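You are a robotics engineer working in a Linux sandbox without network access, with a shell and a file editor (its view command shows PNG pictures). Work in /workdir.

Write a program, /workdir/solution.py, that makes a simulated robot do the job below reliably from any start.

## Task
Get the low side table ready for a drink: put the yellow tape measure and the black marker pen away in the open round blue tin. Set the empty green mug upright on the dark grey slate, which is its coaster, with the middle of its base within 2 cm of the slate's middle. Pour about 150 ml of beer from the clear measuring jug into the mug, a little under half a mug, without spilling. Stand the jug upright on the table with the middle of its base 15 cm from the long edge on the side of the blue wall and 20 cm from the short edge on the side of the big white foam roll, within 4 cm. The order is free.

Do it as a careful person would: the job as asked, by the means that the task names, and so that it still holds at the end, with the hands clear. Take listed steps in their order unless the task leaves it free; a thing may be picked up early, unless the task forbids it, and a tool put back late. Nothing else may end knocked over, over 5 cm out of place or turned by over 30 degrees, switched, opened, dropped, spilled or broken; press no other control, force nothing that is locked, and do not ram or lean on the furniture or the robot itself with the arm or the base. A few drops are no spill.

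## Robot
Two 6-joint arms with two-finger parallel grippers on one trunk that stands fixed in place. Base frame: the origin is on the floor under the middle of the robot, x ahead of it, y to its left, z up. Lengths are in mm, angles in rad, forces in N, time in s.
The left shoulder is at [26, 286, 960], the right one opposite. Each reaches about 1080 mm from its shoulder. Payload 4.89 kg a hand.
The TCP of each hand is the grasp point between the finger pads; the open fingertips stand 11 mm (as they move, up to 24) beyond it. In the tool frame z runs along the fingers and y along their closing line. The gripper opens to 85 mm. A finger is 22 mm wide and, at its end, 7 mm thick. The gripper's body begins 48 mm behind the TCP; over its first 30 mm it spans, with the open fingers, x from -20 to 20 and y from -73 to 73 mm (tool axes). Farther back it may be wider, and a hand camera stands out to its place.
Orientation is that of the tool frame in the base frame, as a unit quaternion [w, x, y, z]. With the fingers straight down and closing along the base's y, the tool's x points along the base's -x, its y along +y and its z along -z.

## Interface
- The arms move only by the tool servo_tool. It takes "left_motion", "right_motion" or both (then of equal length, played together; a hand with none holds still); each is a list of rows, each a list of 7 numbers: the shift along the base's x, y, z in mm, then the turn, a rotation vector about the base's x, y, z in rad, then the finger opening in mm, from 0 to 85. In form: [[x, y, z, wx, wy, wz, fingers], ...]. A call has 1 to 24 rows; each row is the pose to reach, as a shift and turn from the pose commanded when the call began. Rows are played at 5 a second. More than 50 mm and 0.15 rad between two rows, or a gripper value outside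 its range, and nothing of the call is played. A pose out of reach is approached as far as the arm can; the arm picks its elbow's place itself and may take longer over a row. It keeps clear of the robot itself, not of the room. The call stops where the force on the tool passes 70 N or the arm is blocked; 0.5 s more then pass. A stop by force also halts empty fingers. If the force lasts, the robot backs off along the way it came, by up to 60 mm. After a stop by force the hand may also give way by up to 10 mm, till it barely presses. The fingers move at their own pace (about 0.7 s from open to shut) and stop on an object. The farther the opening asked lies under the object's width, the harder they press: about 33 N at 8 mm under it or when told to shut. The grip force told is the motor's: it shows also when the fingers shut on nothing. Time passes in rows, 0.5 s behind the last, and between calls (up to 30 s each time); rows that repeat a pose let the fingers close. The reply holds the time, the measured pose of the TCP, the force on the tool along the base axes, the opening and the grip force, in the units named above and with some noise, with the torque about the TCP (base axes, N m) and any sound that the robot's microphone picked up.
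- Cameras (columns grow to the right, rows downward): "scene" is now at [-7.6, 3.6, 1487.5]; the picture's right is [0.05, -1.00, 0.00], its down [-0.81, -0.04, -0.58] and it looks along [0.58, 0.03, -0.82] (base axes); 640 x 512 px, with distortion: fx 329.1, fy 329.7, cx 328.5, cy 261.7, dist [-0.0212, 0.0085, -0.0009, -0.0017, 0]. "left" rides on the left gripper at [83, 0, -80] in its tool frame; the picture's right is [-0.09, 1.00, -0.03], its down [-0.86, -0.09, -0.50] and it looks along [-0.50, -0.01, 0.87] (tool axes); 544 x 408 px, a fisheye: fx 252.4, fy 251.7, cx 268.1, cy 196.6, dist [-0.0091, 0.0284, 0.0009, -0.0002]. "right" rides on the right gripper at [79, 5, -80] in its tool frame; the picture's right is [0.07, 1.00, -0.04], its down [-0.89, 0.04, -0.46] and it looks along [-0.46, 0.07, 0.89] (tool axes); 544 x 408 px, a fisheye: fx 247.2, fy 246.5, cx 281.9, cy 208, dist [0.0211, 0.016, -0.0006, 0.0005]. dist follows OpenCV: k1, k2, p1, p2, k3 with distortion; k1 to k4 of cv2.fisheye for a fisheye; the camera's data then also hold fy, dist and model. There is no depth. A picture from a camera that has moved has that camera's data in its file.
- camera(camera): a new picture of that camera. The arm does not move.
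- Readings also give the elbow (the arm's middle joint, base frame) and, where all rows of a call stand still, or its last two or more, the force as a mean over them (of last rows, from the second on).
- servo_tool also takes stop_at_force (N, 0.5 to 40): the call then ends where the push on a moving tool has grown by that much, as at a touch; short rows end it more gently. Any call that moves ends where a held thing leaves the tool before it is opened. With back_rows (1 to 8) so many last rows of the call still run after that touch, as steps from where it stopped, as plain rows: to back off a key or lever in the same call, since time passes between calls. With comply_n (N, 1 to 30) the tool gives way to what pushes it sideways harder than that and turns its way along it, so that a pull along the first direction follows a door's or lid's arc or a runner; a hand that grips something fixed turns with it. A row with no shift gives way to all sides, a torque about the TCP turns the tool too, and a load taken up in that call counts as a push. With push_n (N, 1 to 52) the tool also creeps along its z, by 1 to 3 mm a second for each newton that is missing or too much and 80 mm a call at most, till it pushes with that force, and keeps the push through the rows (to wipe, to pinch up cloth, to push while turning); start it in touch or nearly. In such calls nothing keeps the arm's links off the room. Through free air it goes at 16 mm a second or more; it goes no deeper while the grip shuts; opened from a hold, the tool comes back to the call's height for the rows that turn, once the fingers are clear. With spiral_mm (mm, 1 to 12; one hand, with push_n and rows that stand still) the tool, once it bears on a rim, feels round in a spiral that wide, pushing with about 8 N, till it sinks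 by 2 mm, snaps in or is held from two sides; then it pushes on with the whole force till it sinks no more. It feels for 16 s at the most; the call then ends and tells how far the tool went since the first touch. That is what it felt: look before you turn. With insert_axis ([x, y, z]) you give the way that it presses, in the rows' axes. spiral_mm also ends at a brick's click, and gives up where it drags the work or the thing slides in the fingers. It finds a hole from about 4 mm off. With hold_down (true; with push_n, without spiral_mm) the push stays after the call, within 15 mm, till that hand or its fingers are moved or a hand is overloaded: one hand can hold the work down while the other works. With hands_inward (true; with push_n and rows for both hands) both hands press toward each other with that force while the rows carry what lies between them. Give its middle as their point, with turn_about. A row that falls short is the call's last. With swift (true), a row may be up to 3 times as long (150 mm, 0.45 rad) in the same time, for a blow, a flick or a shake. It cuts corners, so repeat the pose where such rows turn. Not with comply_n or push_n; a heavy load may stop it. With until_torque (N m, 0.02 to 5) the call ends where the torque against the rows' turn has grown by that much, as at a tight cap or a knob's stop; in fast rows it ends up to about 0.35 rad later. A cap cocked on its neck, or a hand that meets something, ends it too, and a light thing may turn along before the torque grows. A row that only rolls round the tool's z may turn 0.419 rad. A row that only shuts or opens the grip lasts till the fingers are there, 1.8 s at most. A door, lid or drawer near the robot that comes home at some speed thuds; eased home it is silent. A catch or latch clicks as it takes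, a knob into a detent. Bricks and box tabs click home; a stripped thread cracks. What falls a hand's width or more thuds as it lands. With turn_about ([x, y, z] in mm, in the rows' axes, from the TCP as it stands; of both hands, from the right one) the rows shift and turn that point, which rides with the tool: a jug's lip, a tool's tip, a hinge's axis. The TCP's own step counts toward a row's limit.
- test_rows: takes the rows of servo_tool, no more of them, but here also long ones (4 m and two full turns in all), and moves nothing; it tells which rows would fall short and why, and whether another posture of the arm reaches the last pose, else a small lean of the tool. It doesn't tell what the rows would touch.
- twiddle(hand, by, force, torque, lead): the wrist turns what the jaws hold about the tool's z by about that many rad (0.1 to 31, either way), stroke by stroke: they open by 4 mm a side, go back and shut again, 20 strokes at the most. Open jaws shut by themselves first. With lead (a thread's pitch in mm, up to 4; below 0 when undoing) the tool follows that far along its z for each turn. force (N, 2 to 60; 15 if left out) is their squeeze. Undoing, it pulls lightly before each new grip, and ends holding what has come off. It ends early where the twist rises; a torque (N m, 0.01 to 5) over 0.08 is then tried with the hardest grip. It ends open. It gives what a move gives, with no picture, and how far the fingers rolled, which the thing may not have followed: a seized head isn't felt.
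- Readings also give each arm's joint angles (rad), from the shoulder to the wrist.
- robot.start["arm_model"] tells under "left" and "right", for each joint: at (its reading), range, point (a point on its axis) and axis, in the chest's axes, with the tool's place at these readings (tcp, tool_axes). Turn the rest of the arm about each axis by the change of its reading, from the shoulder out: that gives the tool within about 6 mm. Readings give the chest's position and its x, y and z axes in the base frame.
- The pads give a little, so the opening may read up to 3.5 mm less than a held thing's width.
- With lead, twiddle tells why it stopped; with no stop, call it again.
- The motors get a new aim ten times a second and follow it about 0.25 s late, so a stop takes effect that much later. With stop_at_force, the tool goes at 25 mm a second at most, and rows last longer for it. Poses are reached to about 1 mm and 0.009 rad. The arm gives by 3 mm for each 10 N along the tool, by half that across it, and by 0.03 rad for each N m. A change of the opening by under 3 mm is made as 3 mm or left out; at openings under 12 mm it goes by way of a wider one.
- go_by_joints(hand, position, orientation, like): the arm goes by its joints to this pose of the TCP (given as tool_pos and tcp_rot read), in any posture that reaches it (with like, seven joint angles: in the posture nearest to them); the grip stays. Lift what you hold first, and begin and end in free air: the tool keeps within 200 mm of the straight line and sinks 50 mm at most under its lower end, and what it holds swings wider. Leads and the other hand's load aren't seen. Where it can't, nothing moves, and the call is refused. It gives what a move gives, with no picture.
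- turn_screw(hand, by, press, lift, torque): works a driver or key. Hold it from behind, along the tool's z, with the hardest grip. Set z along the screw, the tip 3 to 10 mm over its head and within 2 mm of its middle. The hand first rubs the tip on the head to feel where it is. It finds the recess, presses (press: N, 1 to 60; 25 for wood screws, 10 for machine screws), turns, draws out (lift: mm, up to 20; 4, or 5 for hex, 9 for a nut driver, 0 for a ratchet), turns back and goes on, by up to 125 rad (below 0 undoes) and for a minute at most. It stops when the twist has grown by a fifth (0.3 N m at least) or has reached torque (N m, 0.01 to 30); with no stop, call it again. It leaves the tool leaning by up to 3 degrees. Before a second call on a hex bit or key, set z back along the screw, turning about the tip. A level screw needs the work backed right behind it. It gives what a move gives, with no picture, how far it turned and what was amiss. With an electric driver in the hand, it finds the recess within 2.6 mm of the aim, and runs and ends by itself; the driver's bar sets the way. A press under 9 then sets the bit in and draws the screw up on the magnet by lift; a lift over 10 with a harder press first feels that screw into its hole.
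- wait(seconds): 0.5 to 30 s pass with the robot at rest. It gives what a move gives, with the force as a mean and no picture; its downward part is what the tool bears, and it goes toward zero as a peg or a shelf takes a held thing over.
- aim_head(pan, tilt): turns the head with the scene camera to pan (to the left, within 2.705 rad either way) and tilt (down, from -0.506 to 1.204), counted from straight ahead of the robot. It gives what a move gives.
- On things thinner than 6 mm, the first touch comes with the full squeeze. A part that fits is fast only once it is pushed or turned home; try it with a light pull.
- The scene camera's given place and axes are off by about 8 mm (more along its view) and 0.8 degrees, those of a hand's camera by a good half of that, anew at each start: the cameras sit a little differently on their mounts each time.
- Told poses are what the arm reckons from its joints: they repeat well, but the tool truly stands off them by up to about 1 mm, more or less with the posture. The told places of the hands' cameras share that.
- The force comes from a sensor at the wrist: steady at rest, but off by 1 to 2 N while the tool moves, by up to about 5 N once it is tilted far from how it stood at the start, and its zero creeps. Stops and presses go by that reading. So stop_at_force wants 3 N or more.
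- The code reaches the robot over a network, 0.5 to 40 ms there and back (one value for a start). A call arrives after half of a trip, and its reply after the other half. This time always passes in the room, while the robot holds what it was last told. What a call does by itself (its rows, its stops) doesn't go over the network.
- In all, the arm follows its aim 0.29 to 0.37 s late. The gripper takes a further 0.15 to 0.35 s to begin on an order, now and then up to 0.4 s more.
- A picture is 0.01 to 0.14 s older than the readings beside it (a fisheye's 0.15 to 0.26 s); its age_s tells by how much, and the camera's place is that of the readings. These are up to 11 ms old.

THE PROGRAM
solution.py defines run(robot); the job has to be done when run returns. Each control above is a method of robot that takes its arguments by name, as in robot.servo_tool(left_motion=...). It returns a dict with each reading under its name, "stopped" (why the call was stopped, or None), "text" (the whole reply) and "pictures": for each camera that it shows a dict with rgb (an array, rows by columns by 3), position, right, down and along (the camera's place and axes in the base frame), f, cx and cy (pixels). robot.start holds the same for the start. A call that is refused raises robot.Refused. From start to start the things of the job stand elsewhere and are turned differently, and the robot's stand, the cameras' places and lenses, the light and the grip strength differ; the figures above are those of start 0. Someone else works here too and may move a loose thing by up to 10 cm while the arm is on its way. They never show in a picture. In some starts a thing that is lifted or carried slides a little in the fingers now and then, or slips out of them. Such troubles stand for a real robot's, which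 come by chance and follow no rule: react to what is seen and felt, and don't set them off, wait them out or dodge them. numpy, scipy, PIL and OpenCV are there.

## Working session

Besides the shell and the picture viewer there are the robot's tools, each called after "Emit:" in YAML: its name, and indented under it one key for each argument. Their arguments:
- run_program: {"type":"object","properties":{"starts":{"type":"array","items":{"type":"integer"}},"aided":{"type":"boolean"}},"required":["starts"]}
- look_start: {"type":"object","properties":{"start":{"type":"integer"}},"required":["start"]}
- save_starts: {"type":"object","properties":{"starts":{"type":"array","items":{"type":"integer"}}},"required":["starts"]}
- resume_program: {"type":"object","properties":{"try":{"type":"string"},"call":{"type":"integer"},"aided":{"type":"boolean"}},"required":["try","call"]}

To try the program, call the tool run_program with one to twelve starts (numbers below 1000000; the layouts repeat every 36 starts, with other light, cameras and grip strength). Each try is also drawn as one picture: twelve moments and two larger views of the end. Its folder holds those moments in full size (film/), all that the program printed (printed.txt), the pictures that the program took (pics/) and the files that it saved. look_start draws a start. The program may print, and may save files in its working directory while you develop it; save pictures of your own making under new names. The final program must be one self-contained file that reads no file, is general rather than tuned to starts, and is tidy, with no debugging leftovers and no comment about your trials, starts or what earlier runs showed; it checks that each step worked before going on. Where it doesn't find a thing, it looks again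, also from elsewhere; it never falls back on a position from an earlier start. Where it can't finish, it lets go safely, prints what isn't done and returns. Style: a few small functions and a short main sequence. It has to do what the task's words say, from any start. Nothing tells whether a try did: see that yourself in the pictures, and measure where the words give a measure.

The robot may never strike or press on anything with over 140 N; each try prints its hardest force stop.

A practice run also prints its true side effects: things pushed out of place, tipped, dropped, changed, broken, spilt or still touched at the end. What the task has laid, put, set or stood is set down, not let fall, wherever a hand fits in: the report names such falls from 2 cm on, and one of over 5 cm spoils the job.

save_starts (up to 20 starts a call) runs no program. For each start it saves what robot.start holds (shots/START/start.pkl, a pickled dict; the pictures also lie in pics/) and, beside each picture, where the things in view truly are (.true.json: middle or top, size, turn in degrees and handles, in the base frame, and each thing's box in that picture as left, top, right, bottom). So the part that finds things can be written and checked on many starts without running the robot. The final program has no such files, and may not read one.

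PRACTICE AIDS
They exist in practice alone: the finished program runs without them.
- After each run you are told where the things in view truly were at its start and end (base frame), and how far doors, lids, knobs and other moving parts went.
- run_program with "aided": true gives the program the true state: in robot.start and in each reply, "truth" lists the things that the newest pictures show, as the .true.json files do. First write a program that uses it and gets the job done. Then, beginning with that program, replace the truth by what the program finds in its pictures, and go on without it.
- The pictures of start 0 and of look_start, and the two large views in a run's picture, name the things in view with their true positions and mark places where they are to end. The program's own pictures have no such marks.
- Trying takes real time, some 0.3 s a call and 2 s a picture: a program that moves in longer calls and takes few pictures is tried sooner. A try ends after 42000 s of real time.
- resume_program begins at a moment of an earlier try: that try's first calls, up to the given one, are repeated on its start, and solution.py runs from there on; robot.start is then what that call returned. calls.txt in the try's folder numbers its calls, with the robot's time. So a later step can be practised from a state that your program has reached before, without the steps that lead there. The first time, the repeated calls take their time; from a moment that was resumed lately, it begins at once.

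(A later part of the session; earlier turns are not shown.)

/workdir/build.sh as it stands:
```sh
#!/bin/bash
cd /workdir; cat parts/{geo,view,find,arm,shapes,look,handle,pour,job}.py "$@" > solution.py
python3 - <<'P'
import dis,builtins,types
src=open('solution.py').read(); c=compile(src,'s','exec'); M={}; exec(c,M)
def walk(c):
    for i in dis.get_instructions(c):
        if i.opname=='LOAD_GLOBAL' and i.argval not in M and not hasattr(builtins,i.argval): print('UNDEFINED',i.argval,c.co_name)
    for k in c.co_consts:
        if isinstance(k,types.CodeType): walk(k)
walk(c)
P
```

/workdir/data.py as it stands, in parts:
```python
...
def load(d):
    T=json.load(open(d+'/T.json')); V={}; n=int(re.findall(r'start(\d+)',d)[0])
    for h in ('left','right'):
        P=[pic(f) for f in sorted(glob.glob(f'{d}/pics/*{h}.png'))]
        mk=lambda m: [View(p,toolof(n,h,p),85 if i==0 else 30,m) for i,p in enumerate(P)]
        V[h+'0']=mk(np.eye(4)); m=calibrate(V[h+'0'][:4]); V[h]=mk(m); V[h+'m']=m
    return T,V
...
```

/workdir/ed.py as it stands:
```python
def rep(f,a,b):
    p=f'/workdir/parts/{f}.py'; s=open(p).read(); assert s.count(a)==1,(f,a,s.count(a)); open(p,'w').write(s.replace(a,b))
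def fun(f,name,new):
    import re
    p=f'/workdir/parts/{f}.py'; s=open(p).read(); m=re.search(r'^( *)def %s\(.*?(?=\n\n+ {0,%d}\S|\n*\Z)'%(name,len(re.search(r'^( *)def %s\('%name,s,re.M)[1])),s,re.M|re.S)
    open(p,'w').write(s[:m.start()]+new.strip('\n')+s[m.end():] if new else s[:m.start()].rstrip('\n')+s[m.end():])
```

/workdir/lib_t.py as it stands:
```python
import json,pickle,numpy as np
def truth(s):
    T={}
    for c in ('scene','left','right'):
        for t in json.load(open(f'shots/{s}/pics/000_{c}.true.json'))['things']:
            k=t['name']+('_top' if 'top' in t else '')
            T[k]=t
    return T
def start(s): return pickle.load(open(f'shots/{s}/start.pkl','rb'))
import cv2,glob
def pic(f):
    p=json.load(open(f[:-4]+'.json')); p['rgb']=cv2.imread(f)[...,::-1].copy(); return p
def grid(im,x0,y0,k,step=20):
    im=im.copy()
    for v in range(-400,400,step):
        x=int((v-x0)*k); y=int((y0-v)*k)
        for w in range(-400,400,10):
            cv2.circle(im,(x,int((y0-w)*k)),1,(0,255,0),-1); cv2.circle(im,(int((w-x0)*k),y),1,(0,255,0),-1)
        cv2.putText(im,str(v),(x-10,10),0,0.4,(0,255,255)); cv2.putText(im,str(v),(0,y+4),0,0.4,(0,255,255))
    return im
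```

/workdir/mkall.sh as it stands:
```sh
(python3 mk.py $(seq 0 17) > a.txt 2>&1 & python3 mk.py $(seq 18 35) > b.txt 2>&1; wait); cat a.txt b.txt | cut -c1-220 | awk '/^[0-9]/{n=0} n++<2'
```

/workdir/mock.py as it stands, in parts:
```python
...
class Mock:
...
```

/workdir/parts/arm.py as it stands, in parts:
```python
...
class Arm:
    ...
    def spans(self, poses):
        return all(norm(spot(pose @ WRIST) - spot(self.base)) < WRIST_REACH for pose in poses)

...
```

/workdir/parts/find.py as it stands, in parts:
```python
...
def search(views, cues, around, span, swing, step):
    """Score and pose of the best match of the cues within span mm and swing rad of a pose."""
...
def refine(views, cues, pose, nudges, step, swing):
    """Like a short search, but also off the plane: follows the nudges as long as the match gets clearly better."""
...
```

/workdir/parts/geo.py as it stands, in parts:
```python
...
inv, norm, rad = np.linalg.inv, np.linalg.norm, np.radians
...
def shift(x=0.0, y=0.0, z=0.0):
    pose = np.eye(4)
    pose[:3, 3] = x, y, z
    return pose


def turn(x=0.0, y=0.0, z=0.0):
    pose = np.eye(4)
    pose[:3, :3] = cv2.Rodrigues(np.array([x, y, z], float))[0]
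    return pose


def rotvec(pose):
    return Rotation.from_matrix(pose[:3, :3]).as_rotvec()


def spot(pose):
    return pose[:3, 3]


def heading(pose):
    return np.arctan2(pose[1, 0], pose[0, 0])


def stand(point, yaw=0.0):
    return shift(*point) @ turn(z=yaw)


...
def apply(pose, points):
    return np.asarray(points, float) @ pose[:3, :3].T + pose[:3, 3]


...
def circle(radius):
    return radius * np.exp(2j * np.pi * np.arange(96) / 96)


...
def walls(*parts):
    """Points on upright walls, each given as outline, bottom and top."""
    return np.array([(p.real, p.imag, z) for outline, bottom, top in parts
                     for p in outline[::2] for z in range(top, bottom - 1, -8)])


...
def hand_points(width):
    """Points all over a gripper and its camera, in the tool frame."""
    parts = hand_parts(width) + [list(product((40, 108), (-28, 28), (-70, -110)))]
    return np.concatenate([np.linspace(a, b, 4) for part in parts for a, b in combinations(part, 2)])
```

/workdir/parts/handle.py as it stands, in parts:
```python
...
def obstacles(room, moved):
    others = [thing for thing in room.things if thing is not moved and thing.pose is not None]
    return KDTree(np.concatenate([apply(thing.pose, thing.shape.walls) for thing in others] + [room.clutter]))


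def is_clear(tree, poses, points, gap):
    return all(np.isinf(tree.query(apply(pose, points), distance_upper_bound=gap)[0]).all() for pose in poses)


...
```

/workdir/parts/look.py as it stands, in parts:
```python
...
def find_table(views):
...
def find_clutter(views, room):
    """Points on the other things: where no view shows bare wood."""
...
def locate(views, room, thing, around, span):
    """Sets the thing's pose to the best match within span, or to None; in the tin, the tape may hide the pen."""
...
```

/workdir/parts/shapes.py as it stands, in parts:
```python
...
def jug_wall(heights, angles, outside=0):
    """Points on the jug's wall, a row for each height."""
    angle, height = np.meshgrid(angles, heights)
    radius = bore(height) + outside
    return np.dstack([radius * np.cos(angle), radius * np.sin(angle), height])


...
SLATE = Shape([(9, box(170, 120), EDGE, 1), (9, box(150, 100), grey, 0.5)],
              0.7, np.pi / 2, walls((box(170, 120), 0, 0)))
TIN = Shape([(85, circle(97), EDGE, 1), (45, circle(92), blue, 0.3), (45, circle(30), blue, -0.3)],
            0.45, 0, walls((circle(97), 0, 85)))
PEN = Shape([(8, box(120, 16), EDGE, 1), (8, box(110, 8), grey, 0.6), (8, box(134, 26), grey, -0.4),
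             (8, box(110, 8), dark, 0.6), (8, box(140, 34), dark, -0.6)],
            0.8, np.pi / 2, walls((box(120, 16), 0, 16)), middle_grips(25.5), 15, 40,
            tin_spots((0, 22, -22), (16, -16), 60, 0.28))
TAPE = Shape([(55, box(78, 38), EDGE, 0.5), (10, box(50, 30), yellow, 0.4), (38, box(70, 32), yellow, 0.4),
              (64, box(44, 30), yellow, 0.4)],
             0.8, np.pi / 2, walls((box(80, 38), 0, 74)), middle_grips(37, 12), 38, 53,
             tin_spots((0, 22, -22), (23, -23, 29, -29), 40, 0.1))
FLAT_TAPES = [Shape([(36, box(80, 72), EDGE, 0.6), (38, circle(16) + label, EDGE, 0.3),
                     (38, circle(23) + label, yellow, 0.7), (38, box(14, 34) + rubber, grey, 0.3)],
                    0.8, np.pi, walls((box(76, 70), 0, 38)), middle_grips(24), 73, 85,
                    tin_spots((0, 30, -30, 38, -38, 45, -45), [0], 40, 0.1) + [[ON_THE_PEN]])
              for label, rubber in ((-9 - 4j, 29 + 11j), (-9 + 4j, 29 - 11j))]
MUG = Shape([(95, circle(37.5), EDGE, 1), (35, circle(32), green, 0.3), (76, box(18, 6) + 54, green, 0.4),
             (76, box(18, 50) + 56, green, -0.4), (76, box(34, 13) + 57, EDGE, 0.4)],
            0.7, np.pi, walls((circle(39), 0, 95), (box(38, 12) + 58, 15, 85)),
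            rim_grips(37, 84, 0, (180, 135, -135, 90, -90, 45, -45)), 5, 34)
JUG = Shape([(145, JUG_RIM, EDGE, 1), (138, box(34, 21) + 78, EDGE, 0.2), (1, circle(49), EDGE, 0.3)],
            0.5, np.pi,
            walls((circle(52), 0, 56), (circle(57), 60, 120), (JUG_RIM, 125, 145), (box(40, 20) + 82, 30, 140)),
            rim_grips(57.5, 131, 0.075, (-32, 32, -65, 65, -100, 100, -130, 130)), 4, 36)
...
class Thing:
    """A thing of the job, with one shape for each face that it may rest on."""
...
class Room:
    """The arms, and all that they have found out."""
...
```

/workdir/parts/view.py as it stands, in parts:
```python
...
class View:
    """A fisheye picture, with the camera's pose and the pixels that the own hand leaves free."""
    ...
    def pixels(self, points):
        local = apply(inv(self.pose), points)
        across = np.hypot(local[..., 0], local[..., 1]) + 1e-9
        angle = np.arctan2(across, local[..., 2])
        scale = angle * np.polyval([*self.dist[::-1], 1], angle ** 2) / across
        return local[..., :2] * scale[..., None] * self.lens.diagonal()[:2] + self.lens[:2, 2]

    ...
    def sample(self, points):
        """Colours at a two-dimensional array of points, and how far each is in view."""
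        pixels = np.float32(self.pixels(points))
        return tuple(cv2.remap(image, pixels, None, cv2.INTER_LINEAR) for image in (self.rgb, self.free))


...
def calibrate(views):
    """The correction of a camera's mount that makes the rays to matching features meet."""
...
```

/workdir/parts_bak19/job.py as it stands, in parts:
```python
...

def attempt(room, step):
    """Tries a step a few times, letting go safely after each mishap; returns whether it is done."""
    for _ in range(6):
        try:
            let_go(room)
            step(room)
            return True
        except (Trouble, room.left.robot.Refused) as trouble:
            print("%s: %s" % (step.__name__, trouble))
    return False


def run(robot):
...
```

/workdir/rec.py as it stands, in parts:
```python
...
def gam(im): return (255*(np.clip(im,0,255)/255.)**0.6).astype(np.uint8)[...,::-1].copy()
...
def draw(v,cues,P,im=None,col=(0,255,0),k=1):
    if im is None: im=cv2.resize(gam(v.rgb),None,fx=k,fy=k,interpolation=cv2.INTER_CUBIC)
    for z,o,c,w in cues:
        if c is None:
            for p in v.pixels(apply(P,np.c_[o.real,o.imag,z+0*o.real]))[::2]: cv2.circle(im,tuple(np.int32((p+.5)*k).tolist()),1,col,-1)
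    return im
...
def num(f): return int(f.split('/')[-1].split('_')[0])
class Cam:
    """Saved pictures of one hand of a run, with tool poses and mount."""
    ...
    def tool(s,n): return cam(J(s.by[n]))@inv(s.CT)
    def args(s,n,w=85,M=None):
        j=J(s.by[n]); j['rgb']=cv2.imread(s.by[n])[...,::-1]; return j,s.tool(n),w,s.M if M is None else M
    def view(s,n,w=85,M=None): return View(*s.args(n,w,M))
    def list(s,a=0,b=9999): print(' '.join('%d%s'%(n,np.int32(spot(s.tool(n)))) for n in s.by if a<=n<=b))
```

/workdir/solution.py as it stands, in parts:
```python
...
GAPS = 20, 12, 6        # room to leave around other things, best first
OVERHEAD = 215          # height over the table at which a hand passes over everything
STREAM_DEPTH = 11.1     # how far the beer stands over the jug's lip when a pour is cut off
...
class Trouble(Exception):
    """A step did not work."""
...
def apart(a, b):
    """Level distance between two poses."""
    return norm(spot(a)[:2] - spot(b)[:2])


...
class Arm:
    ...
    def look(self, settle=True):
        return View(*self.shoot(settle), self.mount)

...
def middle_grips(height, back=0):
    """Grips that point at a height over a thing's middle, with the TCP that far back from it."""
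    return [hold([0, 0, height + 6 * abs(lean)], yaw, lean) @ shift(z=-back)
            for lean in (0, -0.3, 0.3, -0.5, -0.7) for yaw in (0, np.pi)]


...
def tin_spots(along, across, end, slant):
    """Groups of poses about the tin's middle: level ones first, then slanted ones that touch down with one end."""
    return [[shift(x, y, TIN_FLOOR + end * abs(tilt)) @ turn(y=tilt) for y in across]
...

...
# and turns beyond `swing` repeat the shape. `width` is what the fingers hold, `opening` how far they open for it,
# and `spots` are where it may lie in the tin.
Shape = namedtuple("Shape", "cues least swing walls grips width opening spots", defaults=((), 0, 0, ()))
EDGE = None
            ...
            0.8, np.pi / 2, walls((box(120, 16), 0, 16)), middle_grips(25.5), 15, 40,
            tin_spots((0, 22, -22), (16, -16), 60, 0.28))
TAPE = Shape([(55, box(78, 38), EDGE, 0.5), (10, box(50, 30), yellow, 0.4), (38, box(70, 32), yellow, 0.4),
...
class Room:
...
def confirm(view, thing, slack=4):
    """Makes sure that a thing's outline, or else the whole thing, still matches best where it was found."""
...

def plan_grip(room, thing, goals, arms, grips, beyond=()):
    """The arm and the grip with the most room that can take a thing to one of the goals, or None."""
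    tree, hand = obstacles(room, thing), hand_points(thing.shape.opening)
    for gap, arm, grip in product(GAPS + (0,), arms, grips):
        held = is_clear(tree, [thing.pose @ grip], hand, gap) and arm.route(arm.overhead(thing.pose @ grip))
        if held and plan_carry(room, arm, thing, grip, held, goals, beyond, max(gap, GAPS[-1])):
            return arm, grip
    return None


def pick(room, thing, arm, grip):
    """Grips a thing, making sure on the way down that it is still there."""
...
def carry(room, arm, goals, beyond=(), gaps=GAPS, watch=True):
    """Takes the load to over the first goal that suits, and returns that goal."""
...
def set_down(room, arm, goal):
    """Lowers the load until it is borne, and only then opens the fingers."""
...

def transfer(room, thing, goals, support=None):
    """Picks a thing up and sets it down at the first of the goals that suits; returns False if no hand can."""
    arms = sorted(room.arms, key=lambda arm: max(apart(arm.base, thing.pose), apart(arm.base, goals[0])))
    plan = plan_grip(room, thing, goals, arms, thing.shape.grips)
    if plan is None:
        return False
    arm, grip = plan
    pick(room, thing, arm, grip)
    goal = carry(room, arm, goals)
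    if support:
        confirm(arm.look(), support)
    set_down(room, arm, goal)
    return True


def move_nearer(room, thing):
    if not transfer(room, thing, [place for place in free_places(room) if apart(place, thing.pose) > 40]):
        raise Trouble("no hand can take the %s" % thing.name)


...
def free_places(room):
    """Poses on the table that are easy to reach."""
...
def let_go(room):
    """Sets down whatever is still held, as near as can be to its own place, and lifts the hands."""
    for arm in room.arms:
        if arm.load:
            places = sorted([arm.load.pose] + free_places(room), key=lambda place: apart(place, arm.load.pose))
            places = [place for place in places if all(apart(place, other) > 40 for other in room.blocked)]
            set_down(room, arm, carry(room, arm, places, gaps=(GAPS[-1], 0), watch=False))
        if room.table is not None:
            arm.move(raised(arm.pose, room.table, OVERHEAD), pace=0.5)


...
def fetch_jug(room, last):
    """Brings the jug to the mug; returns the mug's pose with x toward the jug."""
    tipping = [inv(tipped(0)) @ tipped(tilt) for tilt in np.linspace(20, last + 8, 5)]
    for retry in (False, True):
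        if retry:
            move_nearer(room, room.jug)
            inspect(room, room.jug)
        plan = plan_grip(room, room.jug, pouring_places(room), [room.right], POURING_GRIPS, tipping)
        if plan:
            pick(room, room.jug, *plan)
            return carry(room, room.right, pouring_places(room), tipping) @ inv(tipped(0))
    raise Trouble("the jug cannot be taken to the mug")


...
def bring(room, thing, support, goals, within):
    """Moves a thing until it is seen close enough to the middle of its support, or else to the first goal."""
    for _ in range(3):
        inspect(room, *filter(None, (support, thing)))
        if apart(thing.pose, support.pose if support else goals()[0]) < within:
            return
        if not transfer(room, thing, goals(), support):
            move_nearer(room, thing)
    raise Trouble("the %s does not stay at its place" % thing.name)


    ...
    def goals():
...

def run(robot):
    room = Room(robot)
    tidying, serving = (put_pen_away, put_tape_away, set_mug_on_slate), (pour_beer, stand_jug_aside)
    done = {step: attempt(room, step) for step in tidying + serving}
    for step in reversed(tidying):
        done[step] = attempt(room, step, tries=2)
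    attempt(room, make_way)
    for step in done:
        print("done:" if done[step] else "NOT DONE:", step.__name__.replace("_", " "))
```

```bash
cd /workdir && cat mk.py; cat > t.py <<'E'
from rec import *
d='036_start1826'
L,R=Cam(d,'left'),Cam(d,'right')
class Rm: pass
room=Rm(); room.things=room.slate,room.tin,room.mug,room.jug,room.pen,room.tape=(Thing("slate", SLATE), Thing("tin", TIN), Thing("mug", MUG), Thing("jug", JUG),Thing("marker pen", PEN), Thing("tape measure", TAPE, *FLAT_TAPES))
L.M=calibrate([L.view(num(f),85,np.eye(4)) for f in L.fs[:11]]); print(spot(L.M),np.degrees(rotvec(L.M)))
R.M=calibrate([R.view(num(f),85,np.eye(4)) for f in R.fs[:8]])
vs=[L.view(n) for n in (52,56,60,64)]+[R.view(n) for n in (69,73,76,80)]
room.table=find_table(vs); print(spot(room.table))
for t in room.things: locate(vs,room,t,room.table,370); print(t.name,t.pose is not None and spot(t.pose))
cl=find_clutter(vs,room)
locate([L.view(n) for n in (563,566,569)],room,room.tin,room.tin.pose,130); print(spot(room.tin.pose))
locate([L.view(n) for n in (553,556,559)],room,room.tape,room.tin.pose,130); print(spot(room.tape.pose),np.degrees(heading(room.tape.pose)),room.tape.shape is TAPE)
ims=[]
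for v in (vs[2],vs[6],L.view(556)):
    im=gam(v.rgb)
    for t in (room.tin,room.tape): draw(v,t.shape.cues,t.pose,im)
    for p in v.pixels(cl[cl[:,2]<cl[0,2]+1]): cv2.circle(im,tuple(np.int32(p).tolist()),1,(0,0,255),-1)
    ims.append(im)
cv2.imwrite('m.png',np.hstack(ims))
E
OMP_NUM_THREADS=1 python3 t.py
```

```text
# planner test: truth instead of pictures
import os,sys,time,numpy as np
from mock import Mock
from lib_t import *
M={}; exec(''.join(open(f'parts/{f}.py').read() for f in 'geo view find arm shapes look handle pour job'.split()),M); globals().update({k:v for k,v in M.items() if k[0]!='_'})
def tp(T,n,z):
    t=T.get(n) or T[n+'_top']; return stand([*t.get('centre',t.get('top'))[:2],z],rad(t['yaw']+90*(n=='marker pen')))@shift(x={'mug':-19,'measuring jug':-16.5}.get(n,0))
def where():
    import traceback; e=sys.exc_info()[2]
    return ' @'+'>'.join('%s:%d'%(f.name,f.lineno) for f in traceback.extract_tb(e)[-3:-1])+str(last) if e else ''
last=''
for n in map(int,sys.argv[1:]):
    T=truth(n); z=T['low side table_top']['top'][2]; log=[]
    def survey(room):
        for a in room.arms: a.move(a.rest)
        room.table=room.left.table=room.right.table=tp(T,'low side table_top',z)@shift(-2,5)
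        for t,k in zip(room.things,('slate','biscuit tin','mug','measuring jug','marker pen','tape measure')): t.pose=tp(T,k,z)
        if os.environ.get('FLAT'): room.tape.shape=FLAT_TAPES[0]
        room.clutter=apply(tp(T,'plastic strip coil',z),walls((circle(58),0,84)))
    def inspect(room,*things):
        if room.table is None: survey(room)
        for t in things: M['close_views'](room,t)
    beer=[380]
    def tip_(arm,mug,a,b): beer[0]-=150; log.append('h%d'%round(np.degrees(heading(inv(arm.table)@mug)))); tip(arm,mug,a,b)
    def pick_(room,t,arm,g): log.append('%s:%s%d'%(t.name[:3],arm.hand[0],round(np.degrees(np.arccos(-g[2,2]))))); pick(room,t,arm,g)
    def set_(room,arm,goal):
        t=arm.load
        if t is room.tape: tr=obstacles(room,t); log.append('off %.0f z %.0f'%(apart(goal,room.tin.pose),spot(goal)[2]-z)); log.append('gap %.0f %.0f s%.0f'%(tr.query(apply(goal,t.shape.walls))[0].min(),tr.query(apply(goal@arm.grip,hand_points(50)))[0].min(),np.degrees(np.arccos(goal[2,2]))))
        set_down(room,arm,goal)
    def pw(room,arm,lift,way): log.append('^%.0f'%(spot(lift[-1]@inv(arm.grip))[2]-z)); play_watching(room,arm,lift,way)
    M.update(set_down=set_,play_watching=pw,inspect=inspect,confirm=lambda *a,**k:0,has_slipped=lambda *a:0,locate=lambda *a:0,follow_slide=lambda *a:0,beer_in_jug=lambda r:(inspect(r,r.jug),close_views(r,r.jug,85),beer[0])[2],tip=tip_,pick=pick_,print=lambda *a: a[0][:5] in ('done:','about') or log.append('\n   '+' '.join(a)+where()))
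    M['Arm'].look=lambda s,settle=0:0; M['Arm'].look_from=lambda s,P:[s.travel(p) for p in P]
    class Mk(Mock):
        def servo_tool(s,**k):
            r=Mock.servo_tool(s,**k); w={'mug':5,'jug':4,'mar':15,'tap':38}[([l for l in log if l[3:4]==':']or['mug'])[-1][:3]]
            r['left_gripper_width']=r['right_gripper_width']=w; s.rows+=len([v for kk,v in k.items() if 'motion' in kk][0]); r['stopped']='touch' if k.get('stop_at_force')==4 else None; return r
    def flat(m):
        room=Room(m); M['attempt'](room,put_pen_away,1); room.pen.pose=room.pen.pose@shift(0,float(os.environ['FLAT'])); M['attempt'](room,put_tape_away,1)
    m=Mk(n,M); m.rows=0; t=time.time(); (flat if os.environ.get('FLAT') else M['run'])(m); print(n,'%.0fs cpu, sim %.0fs'%(time.time()-t,m.rows/5+m.calls/2),*log,flush=True)
[0.3 8.7 7.9] [ 0.   0.3 -0.1]
[766.4  32.7 429.5]
slate [609.7  12.  429.5]
tin [844.   96.6 429.5]
mug [ 665.3 -205.1  429.5]
jug [ 840.9 -201.7  429.5]
marker pen [ 589.9 -173.9  429.5]
tape measure [655.6 130.9 429.5]
[845.9  95.5 429.5]
[844.9 118.7 433. ] 1.8033470914942018 True
```

View /workdir/m.png

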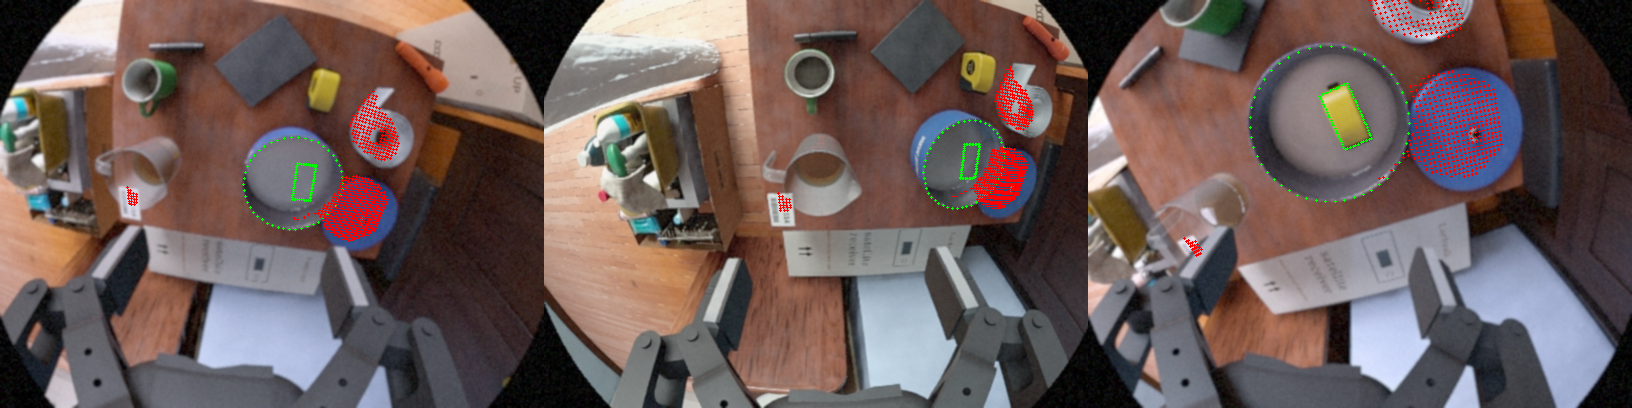

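```bash
cd /workdir && cat > t.py <<'E'
from rec import *
from mock import Mock
def tp(T,n,z):
    t=T.get(n) or T[n+'_top']; return stand([*t.get('centre',t.get('top'))[:2],z],rad(t['yaw']+90*(n=='marker pen')))@shift(x={'mug':-19,'measuring jug':-16.5}.get(n,0))
rng=np.random.default_rng(0)
G0=PEN.grips; G1=[shift(x)@g for x in (42,-42) for g in G0]
G2=[shift(x,0,8)@turn(x=r)@shift(z=-8+4)@g for r in (.4,-.4) for x in (0,42,-42) for g in G0[:2]+G0[6:]]
res={k:[] for k in('start','nudge','drop')}
for n in range(36):
    T=truth(n); z=T['low side table_top']['top'][2]; room=Room(Mock(n,globals()))
    room.table=room.left.table=room.right.table=tp(T,'low side table_top',z)@shift(-2,5)
    for t,k in zip(room.things,('slate','biscuit tin','mug','measuring jug','marker pen','tape measure')): t.pose=tp(T,k,z)
    room.clutter=apply(tp(T,'plastic strip coil',z),walls((circle(58),0,84)))
    tree=obstacles(room,room.pen); P0=room.pen.pose
    for kind in ['start']+['nudge']*25+['drop']*25:
        P=P0.copy()
        if kind=='nudge': o=rng.uniform(30,100)*np.exp(1j*rng.uniform(0,7)); P=shift(o.real,o.imag)@P0@turn(z=rng.uniform(-.5,.5))
        if kind=='drop': P=shift(*(spot(room.tin.pose)-spot(P0))*rng.uniform(0,1)+[*rng.normal(0,30,2),0])@P0@turn(z=rng.uniform(-1.5,1.5))
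        pts=apply(P,PEN.walls)
        if any(norm((pts-spot(t.pose))[:,:2],axis=1).min()<r for t,r in((room.tin,98),(room.mug,39),(room.jug,50),(room.tape,40))) or not is_clear(tree,[P],PEN.walls,2): continue
        ok=lambda G,w=40: any(is_clear(tree,[P@g],H,4) and any(a.spans([P@g]) for a in room.arms) for H in [hand_points(w)] for g in G)
        a=ok(G0); b=a or ok(G1); res[kind].append((a,b,b or ok(G1,28),b or ok(G2,28)))
        if kind=='start' and not a: print(n,res[kind][-1])
for k,v in res.items(): print(k,len(v),100*np.mean(v,0))
E
OMP_NUM_THREADS=1 python3 t.py
```

```text
16 (False, True, True, True)
26 (False, True, True, True)
start 36 [ 94.4 100.  100.  100. ]
nudge 650 [94.5 99.5 99.5 99.8]
drop 381 [87.1 95.3 95.5 99.7]
```

```bash
cd /workdir && python3 - <<'E'
from ed import *
rep('handle','def plan_grip(room, thing, goals, arms, grips, beyond=()):','def plan_grip(room, thing, goals, arms, grips, gaps, beyond=()):')
rep('handle','product(GAPS + (0,), arms, grips)','product(gaps, arms, grips)')
fun('handle','transfer','''
def plan_transfer(room, thing, goals):
    """The places that a thing can be taken to, the goals or else some where it is easier to grip; an arm and a grip."""
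    aside = [place for place in free_places(room) if apart(place, thing.pose) > 40]
    options = (goals, thing.shape.grips), (aside, thing.shape.grips), (aside, thing.shape.end_grips)
    for gaps, (places, grips) in product((GAPS, TIGHT_GAPS), filter(all, options)):
        arms = sorted(room.arms, key=lambda arm: max(apart(arm.base, thing.pose), apart(arm.base, places[0])))
        plan = plan_grip(room, thing, places, arms, grips, gaps)
        if plan:
            return (places, *plan)
    raise Trouble("no hand can take the %s" % thing.name)


def transfer(room, thing, goals=(), support=None):
    """Picks a thing up and sets it down at the first of the goals that suits, or else aside."""
    places, arm, grip = plan_transfer(room, thing, goals)
    pick(room, thing, arm, grip)
    goal = carry(room, arm, places)
    if support and places is goals:
        confirm(arm.look(), support)
    set_down(room, arm, goal)
''')
fun('handle','move_nearer','')
rep('handle','gaps=(GAPS[-1], 0), watch','gaps=GAPS[-1:] + TIGHT_GAPS, watch')
rep('geo','''OVERHEAD = 215 ''','''TIGHT_GAPS = 3, 0       # and where nothing else will do
OVERHEAD = 215 ''')
rep('pour','move_nearer(room, room.jug)','transfer(room, room.jug)')
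rep('pour','POURING_GRIPS, tipping)','POURING_GRIPS, GAPS + TIGHT_GAPS, tipping)')
rep('job','''        if not transfer(room, thing, goals(), support):
            move_nearer(room, thing)
''','''        transfer(room, thing, goals(), support)
''')
rep('shapes','''# and `spots` are where it may lie in the tin.
Shape = namedtuple("Shape", "cues least swing walls grips width opening spots", defaults=((), 0, 0, ()))''','''# `spots` are where it may lie in the tin, and `end_grips` get it out of a tight place.
Shape = namedtuple("Shape", "cues least swing walls grips width opening spots end_grips", defaults=((), 0, 0, (), ()))''')
rep('shapes','''tin_spots((0, 22, -22), (16, -16), 60, 0.28))''','''tin_spots((0, 22, -22), (16, -16), 60, 0.28),
            [shift(x) @ grip for grip in middle_grips(25.5) for x in (40, -40)])''')
fun('job','attempt','''
def attempt(room, step):
    """Tries a step a few times, letting go safely after each mishap; returns whether it is done."""
    for _ in range(6):
        try:
            let_go(room)
            step(room)
            return True
        except (Trouble, room.left.robot.Refused) as trouble:
            print("%s: %s" % (step.__name__.replace("_", " "), trouble))
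    return False
''')
fun('job','run','''
def run(robot):
    """The tape waits for the pen, as it would bar the way into the tin. A step that is done already only looks."""
    room = Room(robot)
    if attempt(room, put_pen_away):
        attempt(room, put_tape_away)
    attempt(room, set_mug_on_slate)
    for step in pour_beer, stand_jug_aside, set_mug_on_slate, put_pen_away, put_tape_away:
        print("done:" if attempt(room, step) else "NOT DONE:", step.__name__.replace("_", " "))
    attempt(room, make_way)
''')
E
./build.sh; awk 'length>120' solution.py; export OMP_NUM_THREADS=1; bash mkall.sh
```

```text
0 7s cpu, sim 387s mar:l0 tap:l17 ^138 off 32 z 8 gap 12 13 s6 mug:r0 ^32 jug:r4 ^32 h-25 ^33
1 8s cpu, sim 367s mar:l0 tap:l0 ^138 off 23 z 4 gap 12 11 s0 mug:r0 ^32 jug:r4 ^32 h-75 ^33
2 10s cpu, sim 366s mar:l0 tap:r17 ^138 off 32 z 8 gap 12 12 s6 mug:r0 ^32 jug:r4 ^32 h-25 ^33
3 7s cpu, sim 363s mar:l0 tap:l0 ^138 off 23 z 4 gap 12 11 s0 mug:r0 ^32 jug:r4 ^32 h-15 ^33
4 9s cpu, sim 367s mar:l0 tap:l17 ^138 off 32 z 8 gap 12 13 s6 mug:r0 ^32 jug:r4 ^32 h-25 ^33
5 6s cpu, sim 357s mar:l0 tap:l0 ^138 off 23 z 4 gap 12 11 s0 mug:r0 ^32 jug:r4 ^32 h-25 ^33
6 8s cpu, sim 363s mar:l0 tap:l0 ^138 off 23 z 4 gap 12 11 s0 mug:r0 ^32 jug:r4 ^32 h-15 ^33
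7 6s cpu, sim 360s mar:l17 tap:l0 ^138 off 23 z 4 gap 12 11 s0 mug:r0 ^32 jug:r4 ^32 h-15 ^33
8 6s cpu, sim 387s mar:l17 tap:l0 ^138 off 23 z 8 gap 12 12 s6 mug:r0 ^32 jug:r15 ^32 jug:r4 ^32 h-15 ^33
9 8s cpu, sim 370s mar:l0 tap:l0 ^138 off 23 z 4 gap 12 11 s0 mug:r0 ^32 jug:r4 ^32 h-25 ^33
10 7s cpu, sim 402s mar:l17 tap:l0 ^138 off 23 z 4 gap 12 11 s0 mug:r0 ^32 jug:r4 ^32 jug:r4 ^32 h-15 ^33
11 8s cpu, sim 361s mar:l0 tap:l0 ^138 off 23 z 4 gap 12 11 s0 mug:r0 ^32 jug:r4 ^32 h-15 ^33
12 5s cpu, sim 387s mar:l0 tap:l0 ^138 off 23 z 4 gap 12 11 s0 mug:r0 ^32 jug:r4 ^32 h-75 ^33
13 6s cpu, sim 392s mar:l0 tap:l17 ^138 off 32 z 8 gap 12 13 s6 mug:r0 ^32 jug:r4 ^32 h-75 ^33
14 9s cpu, sim 387s mar:l0 tap:l0 ^138 off 23 z 4 gap 12 11 s0 mug:r0 ^32 jug:r4 ^32 h-25 ^33
15 8s cpu, sim 368s mar:l0 tap:l0 ^138 off 23 z 4 gap 12 11 s0 mug:r0 ^32 jug:r4 ^32 h-15 ^33
16 7s cpu, sim 468s mar:r17 mar:r17 mar:l17 
   put pen away: the marker pen does not stay at its place @put_pen_away:978>put_in_tin:974 tap:l0 ^138 off 23 z 4 gap 12 11 s0 mug:r0 ^32 jug:r4 ^32 h-15 ^33
17 7s cpu, sim 368s mar:l0 tap:l17 ^138 off 32 z 8 gap 12 13 s6 mug:r0 ^32 jug:r4 ^32 h-75 ^33
18 5s cpu, sim 409s mar:l0 tap:l17 ^138 off 23 z 8 gap 12 11 s6 mug:r0 ^32 jug:r4 ^32 jug:r4 ^32 h-15 ^33
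19 10s cpu, sim 358s mar:l0 tap:l17 ^138 off 32 z 8 gap 12 12 s6 mug:r0 ^32 jug:r4 ^32 h-15 ^33
20 7s cpu, sim 372s mar:l0 tap:l0 ^138 off 23 z 4 gap 12 11 s0 mug:r0 ^32 jug:r4 ^32 h-15 ^33
21 7s cpu, sim 361s mar:l0 tap:l0 ^138 off 23 z 4 gap 12 11 s0 mug:r0 ^32 jug:r4 ^32 h-25 ^33
22 6s cpu, sim 371s mar:l0 tap:l17 ^138 off 32 z 8 gap 12 13 s6 mug:r0 ^32 jug:r4 ^32 h-25 ^33
23 5s cpu, sim 364s mar:l0 tap:l17 ^138 off 32 z 8 gap 12 13 s6 mug:r0 ^32 jug:r4 ^32 h-15 ^33
24 7s cpu, sim 370s mar:l0 tap:l17 ^138 off 32 z 8 gap 12 12 s6 mug:r0 ^32 jug:r4 ^32 h-25 ^33
25 8s cpu, sim 363s mar:l0 tap:l0 ^138 off 23 z 4 gap 12 11 s0 mug:r0 ^32 jug:r4 ^32 h-15 ^33
26 5s cpu, sim 404s mar:r17 mar:l0 tap:l0 ^138 off 23 z 4 gap 12 11 s0 mug:r0 ^32 jug:r4 ^32 h-25 ^33
27 7s cpu, sim 356s mar:l0 tap:l0 ^138 off 23 z 4 gap 12 11 s0 mug:r0 ^32 jug:r4 ^32 h-25 ^33
28 9s cpu, sim 361s mar:l0 tap:l0 ^138 off 23 z 4 gap 12 11 s0 mug:r0 ^32 jug:r4 ^32 h-15 ^33
29 7s cpu, sim 406s mar:l0 tap:l17 ^138 off 32 z 8 gap 12 13 s6 mug:r0 ^32 jug:r4 ^32 h-15 ^33
30 8s cpu, sim 401s mar:l0 tap:l0 ^138 off 23 z 4 gap 12 11 s0 mug:r0 ^32 jug:r4 ^32 jug:r4 ^32 h-15 ^33
31 7s cpu, sim 390s mar:l0 tap:l17 ^138 off 32 z 8 gap 12 12 s6 mug:r0 ^32 jug:r4 ^32 h-25 ^33
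32 8s cpu, sim 375s mar:l0 tap:l0 ^138 off 23 z 4 gap 12 11 s0 mug:r0 ^32 jug:r4 ^32 h-25 ^33
33 5s cpu, sim 375s mar:r17 tap:r17 ^138 off 23 z 8 gap 12 7 s6 mug:r0 ^32 jug:r4 ^32 h-15 ^33
34 7s cpu, sim 386s mar:l17 tap:l0 ^138 off 23 z 4 gap 12 11 s0 mug:l0 ^32 jug:r4 ^32 jug:r4 ^32 h-25 ^33
35 8s cpu, sim 363s mar:l0 tap:l0 ^138 off 23 z 4 gap 12 11 s0 mug:r0 ^32 jug:r4 ^32 h-15 ^33
```

```bash
cd /workdir && cat > t.py <<'E'
from rec import *
d='036_start1813'
L,R=Cam(d,'left'),Cam(d,'right')
L.list(240,330); R.list(240,330)
E
OMP_NUM_THREADS=1 python3 t.py
```

```text
242[687 156 687] 245[687 -83 761] 249[687  36 761] 252[687 157 760] 257[686 -81 687] 260[686  38 686] 263[685 158 687] 267[689 -80 761] 270[690  39 760] 273[688 159 760] 276[ 888 -346  802] 279[ 888 -225  802] 282[ 887 -105  801] 286[ 804 -333  683] 289[ 862 -228  684] 292[ 920 -123  683] 297[686 -81 687] 300[685  38 687] 303[685 158 686] 307[689 -80 761] 310[689  39 760] 313[690 159 761] 316[ 890 -343  801] 319[ 889 -224  802] 322[ 889 -103  802] 326[ 804 -333  684] 329[ 861 -228  683]
```

```bash
cd /workdir && cat > t.py <<'E'
from rec import *
import matplotlib; 
E
python3 -c "import matplotlib" 2>&1 | tail -1; cat > t.py <<'E'
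from rec import *
d='036_start1813'
R=Cam(d,'right')
vs=[R.view(n) for n in (276,279,282)]
_,P=search(vs,JUG.cues,shift(856,-220,437),60,np.pi,3); _,P=search(vs,JUG.cues,P,8,np.pi,1)
vs=[R.view(n) for n in (286,289,292)]
_,P=refine(vs,JUG.cues[:1],P,[shift(z=.7)],.7,0); print(spot(P))
ims=[];st=[]
for v in vs:
    heights, camera = np.arange(8, 120, 0.25), spot(inv(P) @ v.pose)
    far_side = np.arctan2(-camera[1], -camera[0]) + np.linspace(-0.9, 0.9, 60)
    rgb, free = v.sample(apply(P, jug_wall(heights, far_side)))
    rise = np.gradient(cv2.GaussianBlur(np.log(rgb + 4) @ [3, -2, 0], (0, 0), 2), heights, axis=0)
    edge = (np.tanh(10 * rise) * free).mean(1)
    pk=[i for i in range(1,len(edge)-1) if edge[i]>=edge[max(0,i-12):i+12].max() and edge[i]>.15]
    print(camera,[(heights[i],round(edge[i],2)) for i in pk])
    im=cv2.resize(gam(v.rgb),None,fx=2,fy=2,interpolation=cv2.INTER_CUBIC)
    for p in v.pixels(apply(P,jug_wall([heights[edge.argmax()]],far_side[::6])))[0]: cv2.circle(im,tuple(np.int32(2*p+1).tolist()),1,(0,255,0),-1)
    c=np.int32(2*v.pixels(apply(P,[0,0,70]))); c=np.clip(c,250,[1088-250,816-250])
    ims.append(im[c[1]-250:c[1]+250,c[0]-250:c[0]+250]); st.append(cv2.resize(gam(rgb)[::-1],(500,300)))
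cv2.imwrite('m.png',np.vstack([np.hstack(ims),np.hstack(st)]))
E
OMP_NUM_THREADS=1 python3 t.py
```

```text
ModuleNotFoundError: No module named 'matplotlib'
[ 852.3 -222.3  437. ]
[-65.3 149.2 277.7] [(np.float64(15.75), np.float64(0.39)), (np.float64(48.75), np.float64(0.89)), (np.float64(66.5), np.float64(0.29)), (np.float64(94.25), np.float64(0.29)), (np.float64(119.0), np.float64(0.23))]
[ 42.4  96.7 277.7] [(np.float64(50.0), np.float64(0.86)), (np.float64(68.0), np.float64(0.16)), (np.float64(96.0), np.float64(0.21))]
[149.5  44.8 277.6] [(np.float64(9.25), np.float64(0.32)), (np.float64(51.25), np.float64(0.32)), (np.float64(95.75), np.float64(0.16)), (np.float64(110.75), np.float64(0.2))]
```

View /workdir/m.png

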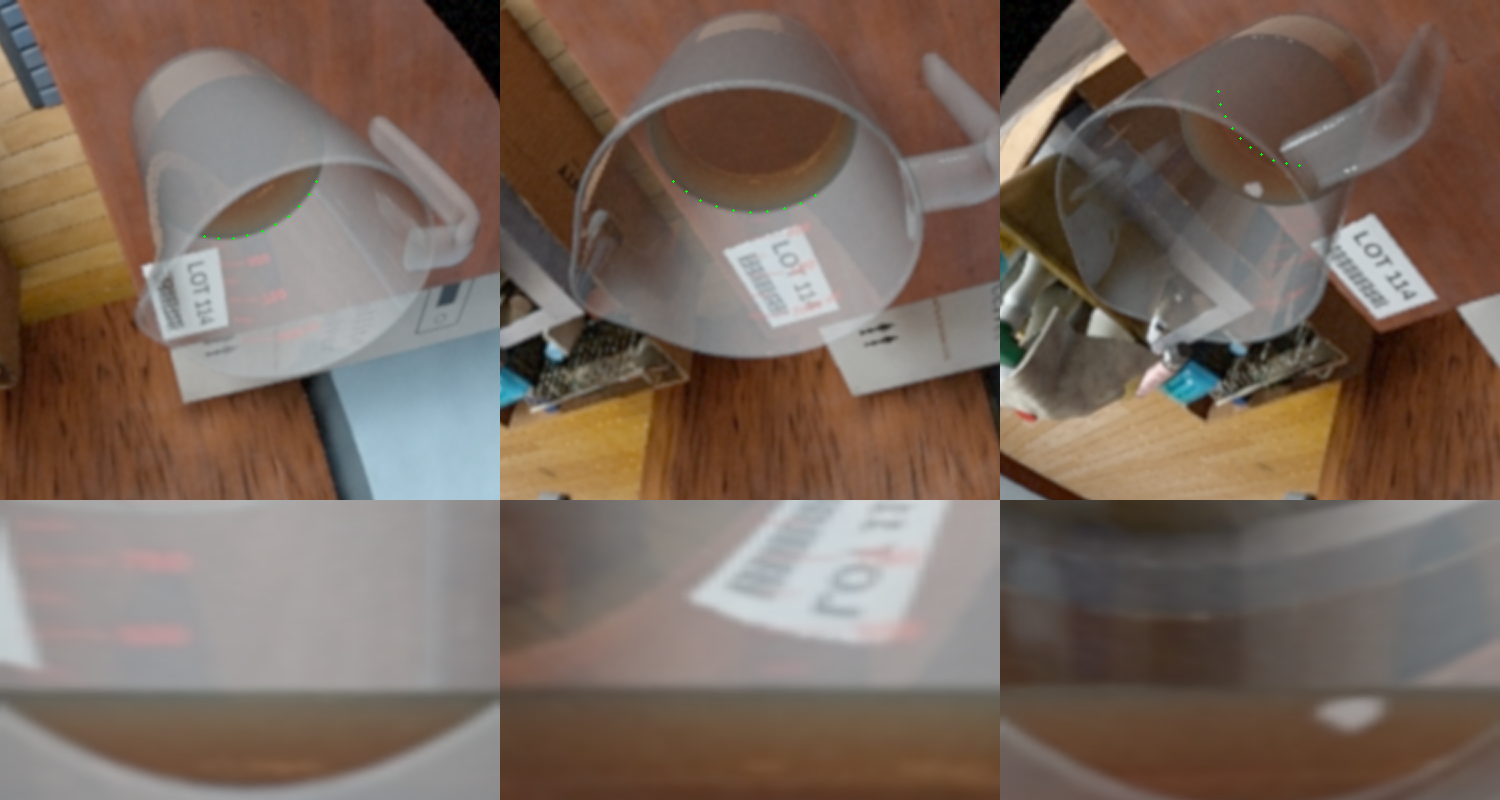

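```bash
cd /workdir && cat > gather3.py <<'E'
from rec import *
def one(d):
    out=[]; C={h:Cam(d,h) for h in('left','right')}
    T=find_table([c.view(num(f)) for c in C.values() for f in c.fs[:4]]); z=spot(T)[2]
    for h,c in C.items():
        ns=list(c.by); P=[c.tool(n) for n in ns]
        for i in range(len(ns)-2):
            a,b,e=P[i:i+3]
            if abs(apart(a,b)-120)<5 and abs(apart(a,e)-240)<6 and abs(apart(b,e)-120)<5:
                top=spot(b@shift(70-.16*85,0,85))
                if abs(top[2]-z-145)<6:
                    vs=[c.view(n) for n in ns[i:i+3]]
                    s,Q=search(vs,JUG.cues,shift(*top[:2],z),9,np.pi,3); s,Q=search(vs,JUG.cues,Q,8,.2,1)
                    if s<.5: continue
                    _,Q=refine(vs,JUG.cues[:1],Q,[shift(z=.7)],.7,0)
                    out.append((d,ns[i],[c.args(n) for n in ns[i:i+3]],Q))
    return sorted(out,key=lambda o:o[1])
if __name__=='__main__':
    from multiprocessing import Pool
    ds=[p.split('/')[1] for r in ('021','022','031','036') for p in sorted(glob.glob(f'runs/{r}_*'))]
    out=sum(Pool(2).map(one,ds),[]); pickle.dump(out,open('levels.pkl','wb')); print(len(out))
E
time OMP_NUM_THREADS=1 python3 gather3.py
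cat > ev_level.py <<'E'
from rec import *
H=np.arange(8,120,.25)
def prof(v,P):
    camera=spot(inv(P) @ v.pose)
    far_side = np.arctan2(-camera[1], -camera[0]) + np.linspace(-0.9, 0.9, 60)
    rgb, free = v.sample(apply(P, jug_wall(H, far_side)))
    rise = np.gradient(cv2.GaussianBlur(np.log(rgb + 4) @ [3, -2, 0], (0, 0), 2), H, axis=0)
    return (np.tanh(10 * rise) * free).mean(1)
D=[]
for d,n,A,P in pickle.load(open('levels.pkl','rb')):
    E=np.array([prof(View(*a),P) for a in A]); old=H[E.argmax(1)]
    wide=cv2.dilate(E,np.ones((1,33))).mean(0); k=wide.argmax(); near=np.abs(H-H[k])<=4
    new=H[(E*near).argmax(1)]; second=wide[np.abs(H-new.mean())>10].max(); D.append(new[1]-new[::2].mean())
    if (old!=new).any() or wide[k]<.6 or second>.6*wide[k] or np.ptp(new)>4.5: print(d,n,old,new,np.round((E*near).max(1)*100),'%.2f %.2f'%(wide[k],second))
print(len(D),np.mean(D),np.std(D))
E
OMP_NUM_THREADS=1 python3 ev_level.py
```

```text
101
021_start734 404 [29.8 28.8 32.2] [29.8 28.8 32.2] [57. 34. 67.] 0.53 0.21
021_start739 341 [29.  26.8 31.2] [29.  26.8 31.2] [58. 36. 69.] 0.54 0.23
021_start741 340 [29.2 31.5 31.5] [29.2 31.5 31.5] [58. 36. 69.] 0.54 0.18
021_start745 282 [51.2 45.5 49.5] [51.2 45.5 49.5] [57. 51. 62.] 0.57 0.19
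021_start751 286 [50.5 45.5 51. ] [50.5 45.5 51. ] [43. 38. 62.] 0.48 0.17
021_start751 347 [31.8 31.5 31.8] [31.8 31.5 31.8] [60. 47. 65.] 0.58 0.10
021_start752 344 [31.8 29.5 31. ] [31.8 29.5 31. ] [55. 47. 68.] 0.56 0.15
022_start1086 284 [50.2 48.5 47.2] [50.2 48.5 47.2] [67. 42. 67.] 0.59 0.21
022_start1095 313 [47.8 46.  51.5] [47.8 46.  51.5] [44. 33. 63.] 0.47 0.25
022_start1095 372 [32.  28.8 29.8] [32.  28.8 29.8] [45. 41. 63.] 0.50 0.17
022_start1098 442 [48.2 50.  48.8] [48.2 50.  48.8] [60. 32. 72.] 0.55 0.16
022_start1098 498 [30.8 30.8 30.8] [30.8 30.8 30.8] [53. 42. 64.] 0.53 0.11
022_start1102 284 [48.  49.  49.8] [48.  49.  49.8] [59. 41. 70.] 0.56 0.14
022_start1102 341 [28.8 29.  29.8] [28.8 29.  29.8] [59. 47. 63.] 0.57 0.12
022_start1108 339 [29.5 29.5 33. ] [29.5 29.5 33. ] [66. 37. 73.] 0.59 0.22
022_start1115 285 [51.5 46.  49.8] [51.5 46.  49.8] [79. 47. 63.] 0.63 0.22
031_start1444 285 [49.2 44.8 48.5] [49.2 44.8 48.5] [60. 47. 72.] 0.59 0.21
031_start1447 396 [30.  27.8 30.2] [30.  27.8 30.2] [57. 53. 64.] 0.58 0.11
031_start1452 431 [50.2 46.2 51. ] [50.2 46.2 51. ] [58. 43. 69.] 0.57 0.23
031_start1454 343 [28.5 28.  30.2] [28.5 28.  30.2] [51. 34. 67.] 0.51 0.17
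031_start1459 285 [47.5 50.5 52. ] [47.5 50.5 52. ] [48. 29. 65.] 0.47 0.21
031_start1474 385 [29.  29.  29.2] [29.  29.  29.2] [54. 54. 71.] 0.60 0.13
036_start1802 285 [49.5 45.  50. ] [49.5 45.  50. ] [66. 48. 69.] 0.61 0.19
036_start1812 440 [49.2 49.5 48.5] [49.2 49.5 48.5] [61. 37. 70.] 0.56 0.16
036_start1812 498 [28.8 29.8 30.5] [28.8 29.8 30.5] [60. 45. 66.] 0.57 0.17
036_start1813 286 [48.8 50.   9.2] [48.8 50.  51. ] [89. 86. 32.] 0.69 0.28
036_start1813 326 [47.8 47.2 10.5] [47.8 47.2 50.2] [86. 84.  9.] 0.60 0.31
036_start1813 365 [48.2 48.  10.2] [48.2 48.  50.8] [86. 85. 12.] 0.61 0.29
036_start1813 405 [48.  47.8  9.8] [48.  47.8 50. ] [86. 85. 11.] 0.61 0.30
036_start1813 445 [48.5 48.5  9.2] [48.5 48.5 49.2] [88. 87. 19.] 0.64 0.28
036_start1813 484 [48.2 47.8  9.2] [48.2 47.8 49. ] [87. 87. 21.] 0.65 0.25
036_start1816 283 [49.8 45.2 50.5] [49.8 45.2 50.5] [52. 45. 64.] 0.54 0.20
036_start1816 343 [28.2 24.2 31.2] [28.2 24.2 31.2] [45. 30. 52.] 0.42 0.20
036_start1821 287 [48.  49.  51.5] [48.  49.  51.5] [58. 40. 78.] 0.59 0.19
036_start1821 342 [28.5 30.  32. ] [28.5 30.  32. ] [56. 31. 72.] 0.53 0.20
036_start1823 288 [50.5 45.5 50.2] [50.5 45.5 50.2] [54. 39. 71.] 0.55 0.18
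036_start1823 347 [29.5 27.5 29. ] [29.5 27.5 29. ] [57. 48. 70.] 0.59 0.14
101 -1.0767326732673268 1.6130050725834628
real	4m25.161s
user	8m23.832s
sys	0m11.831s
```

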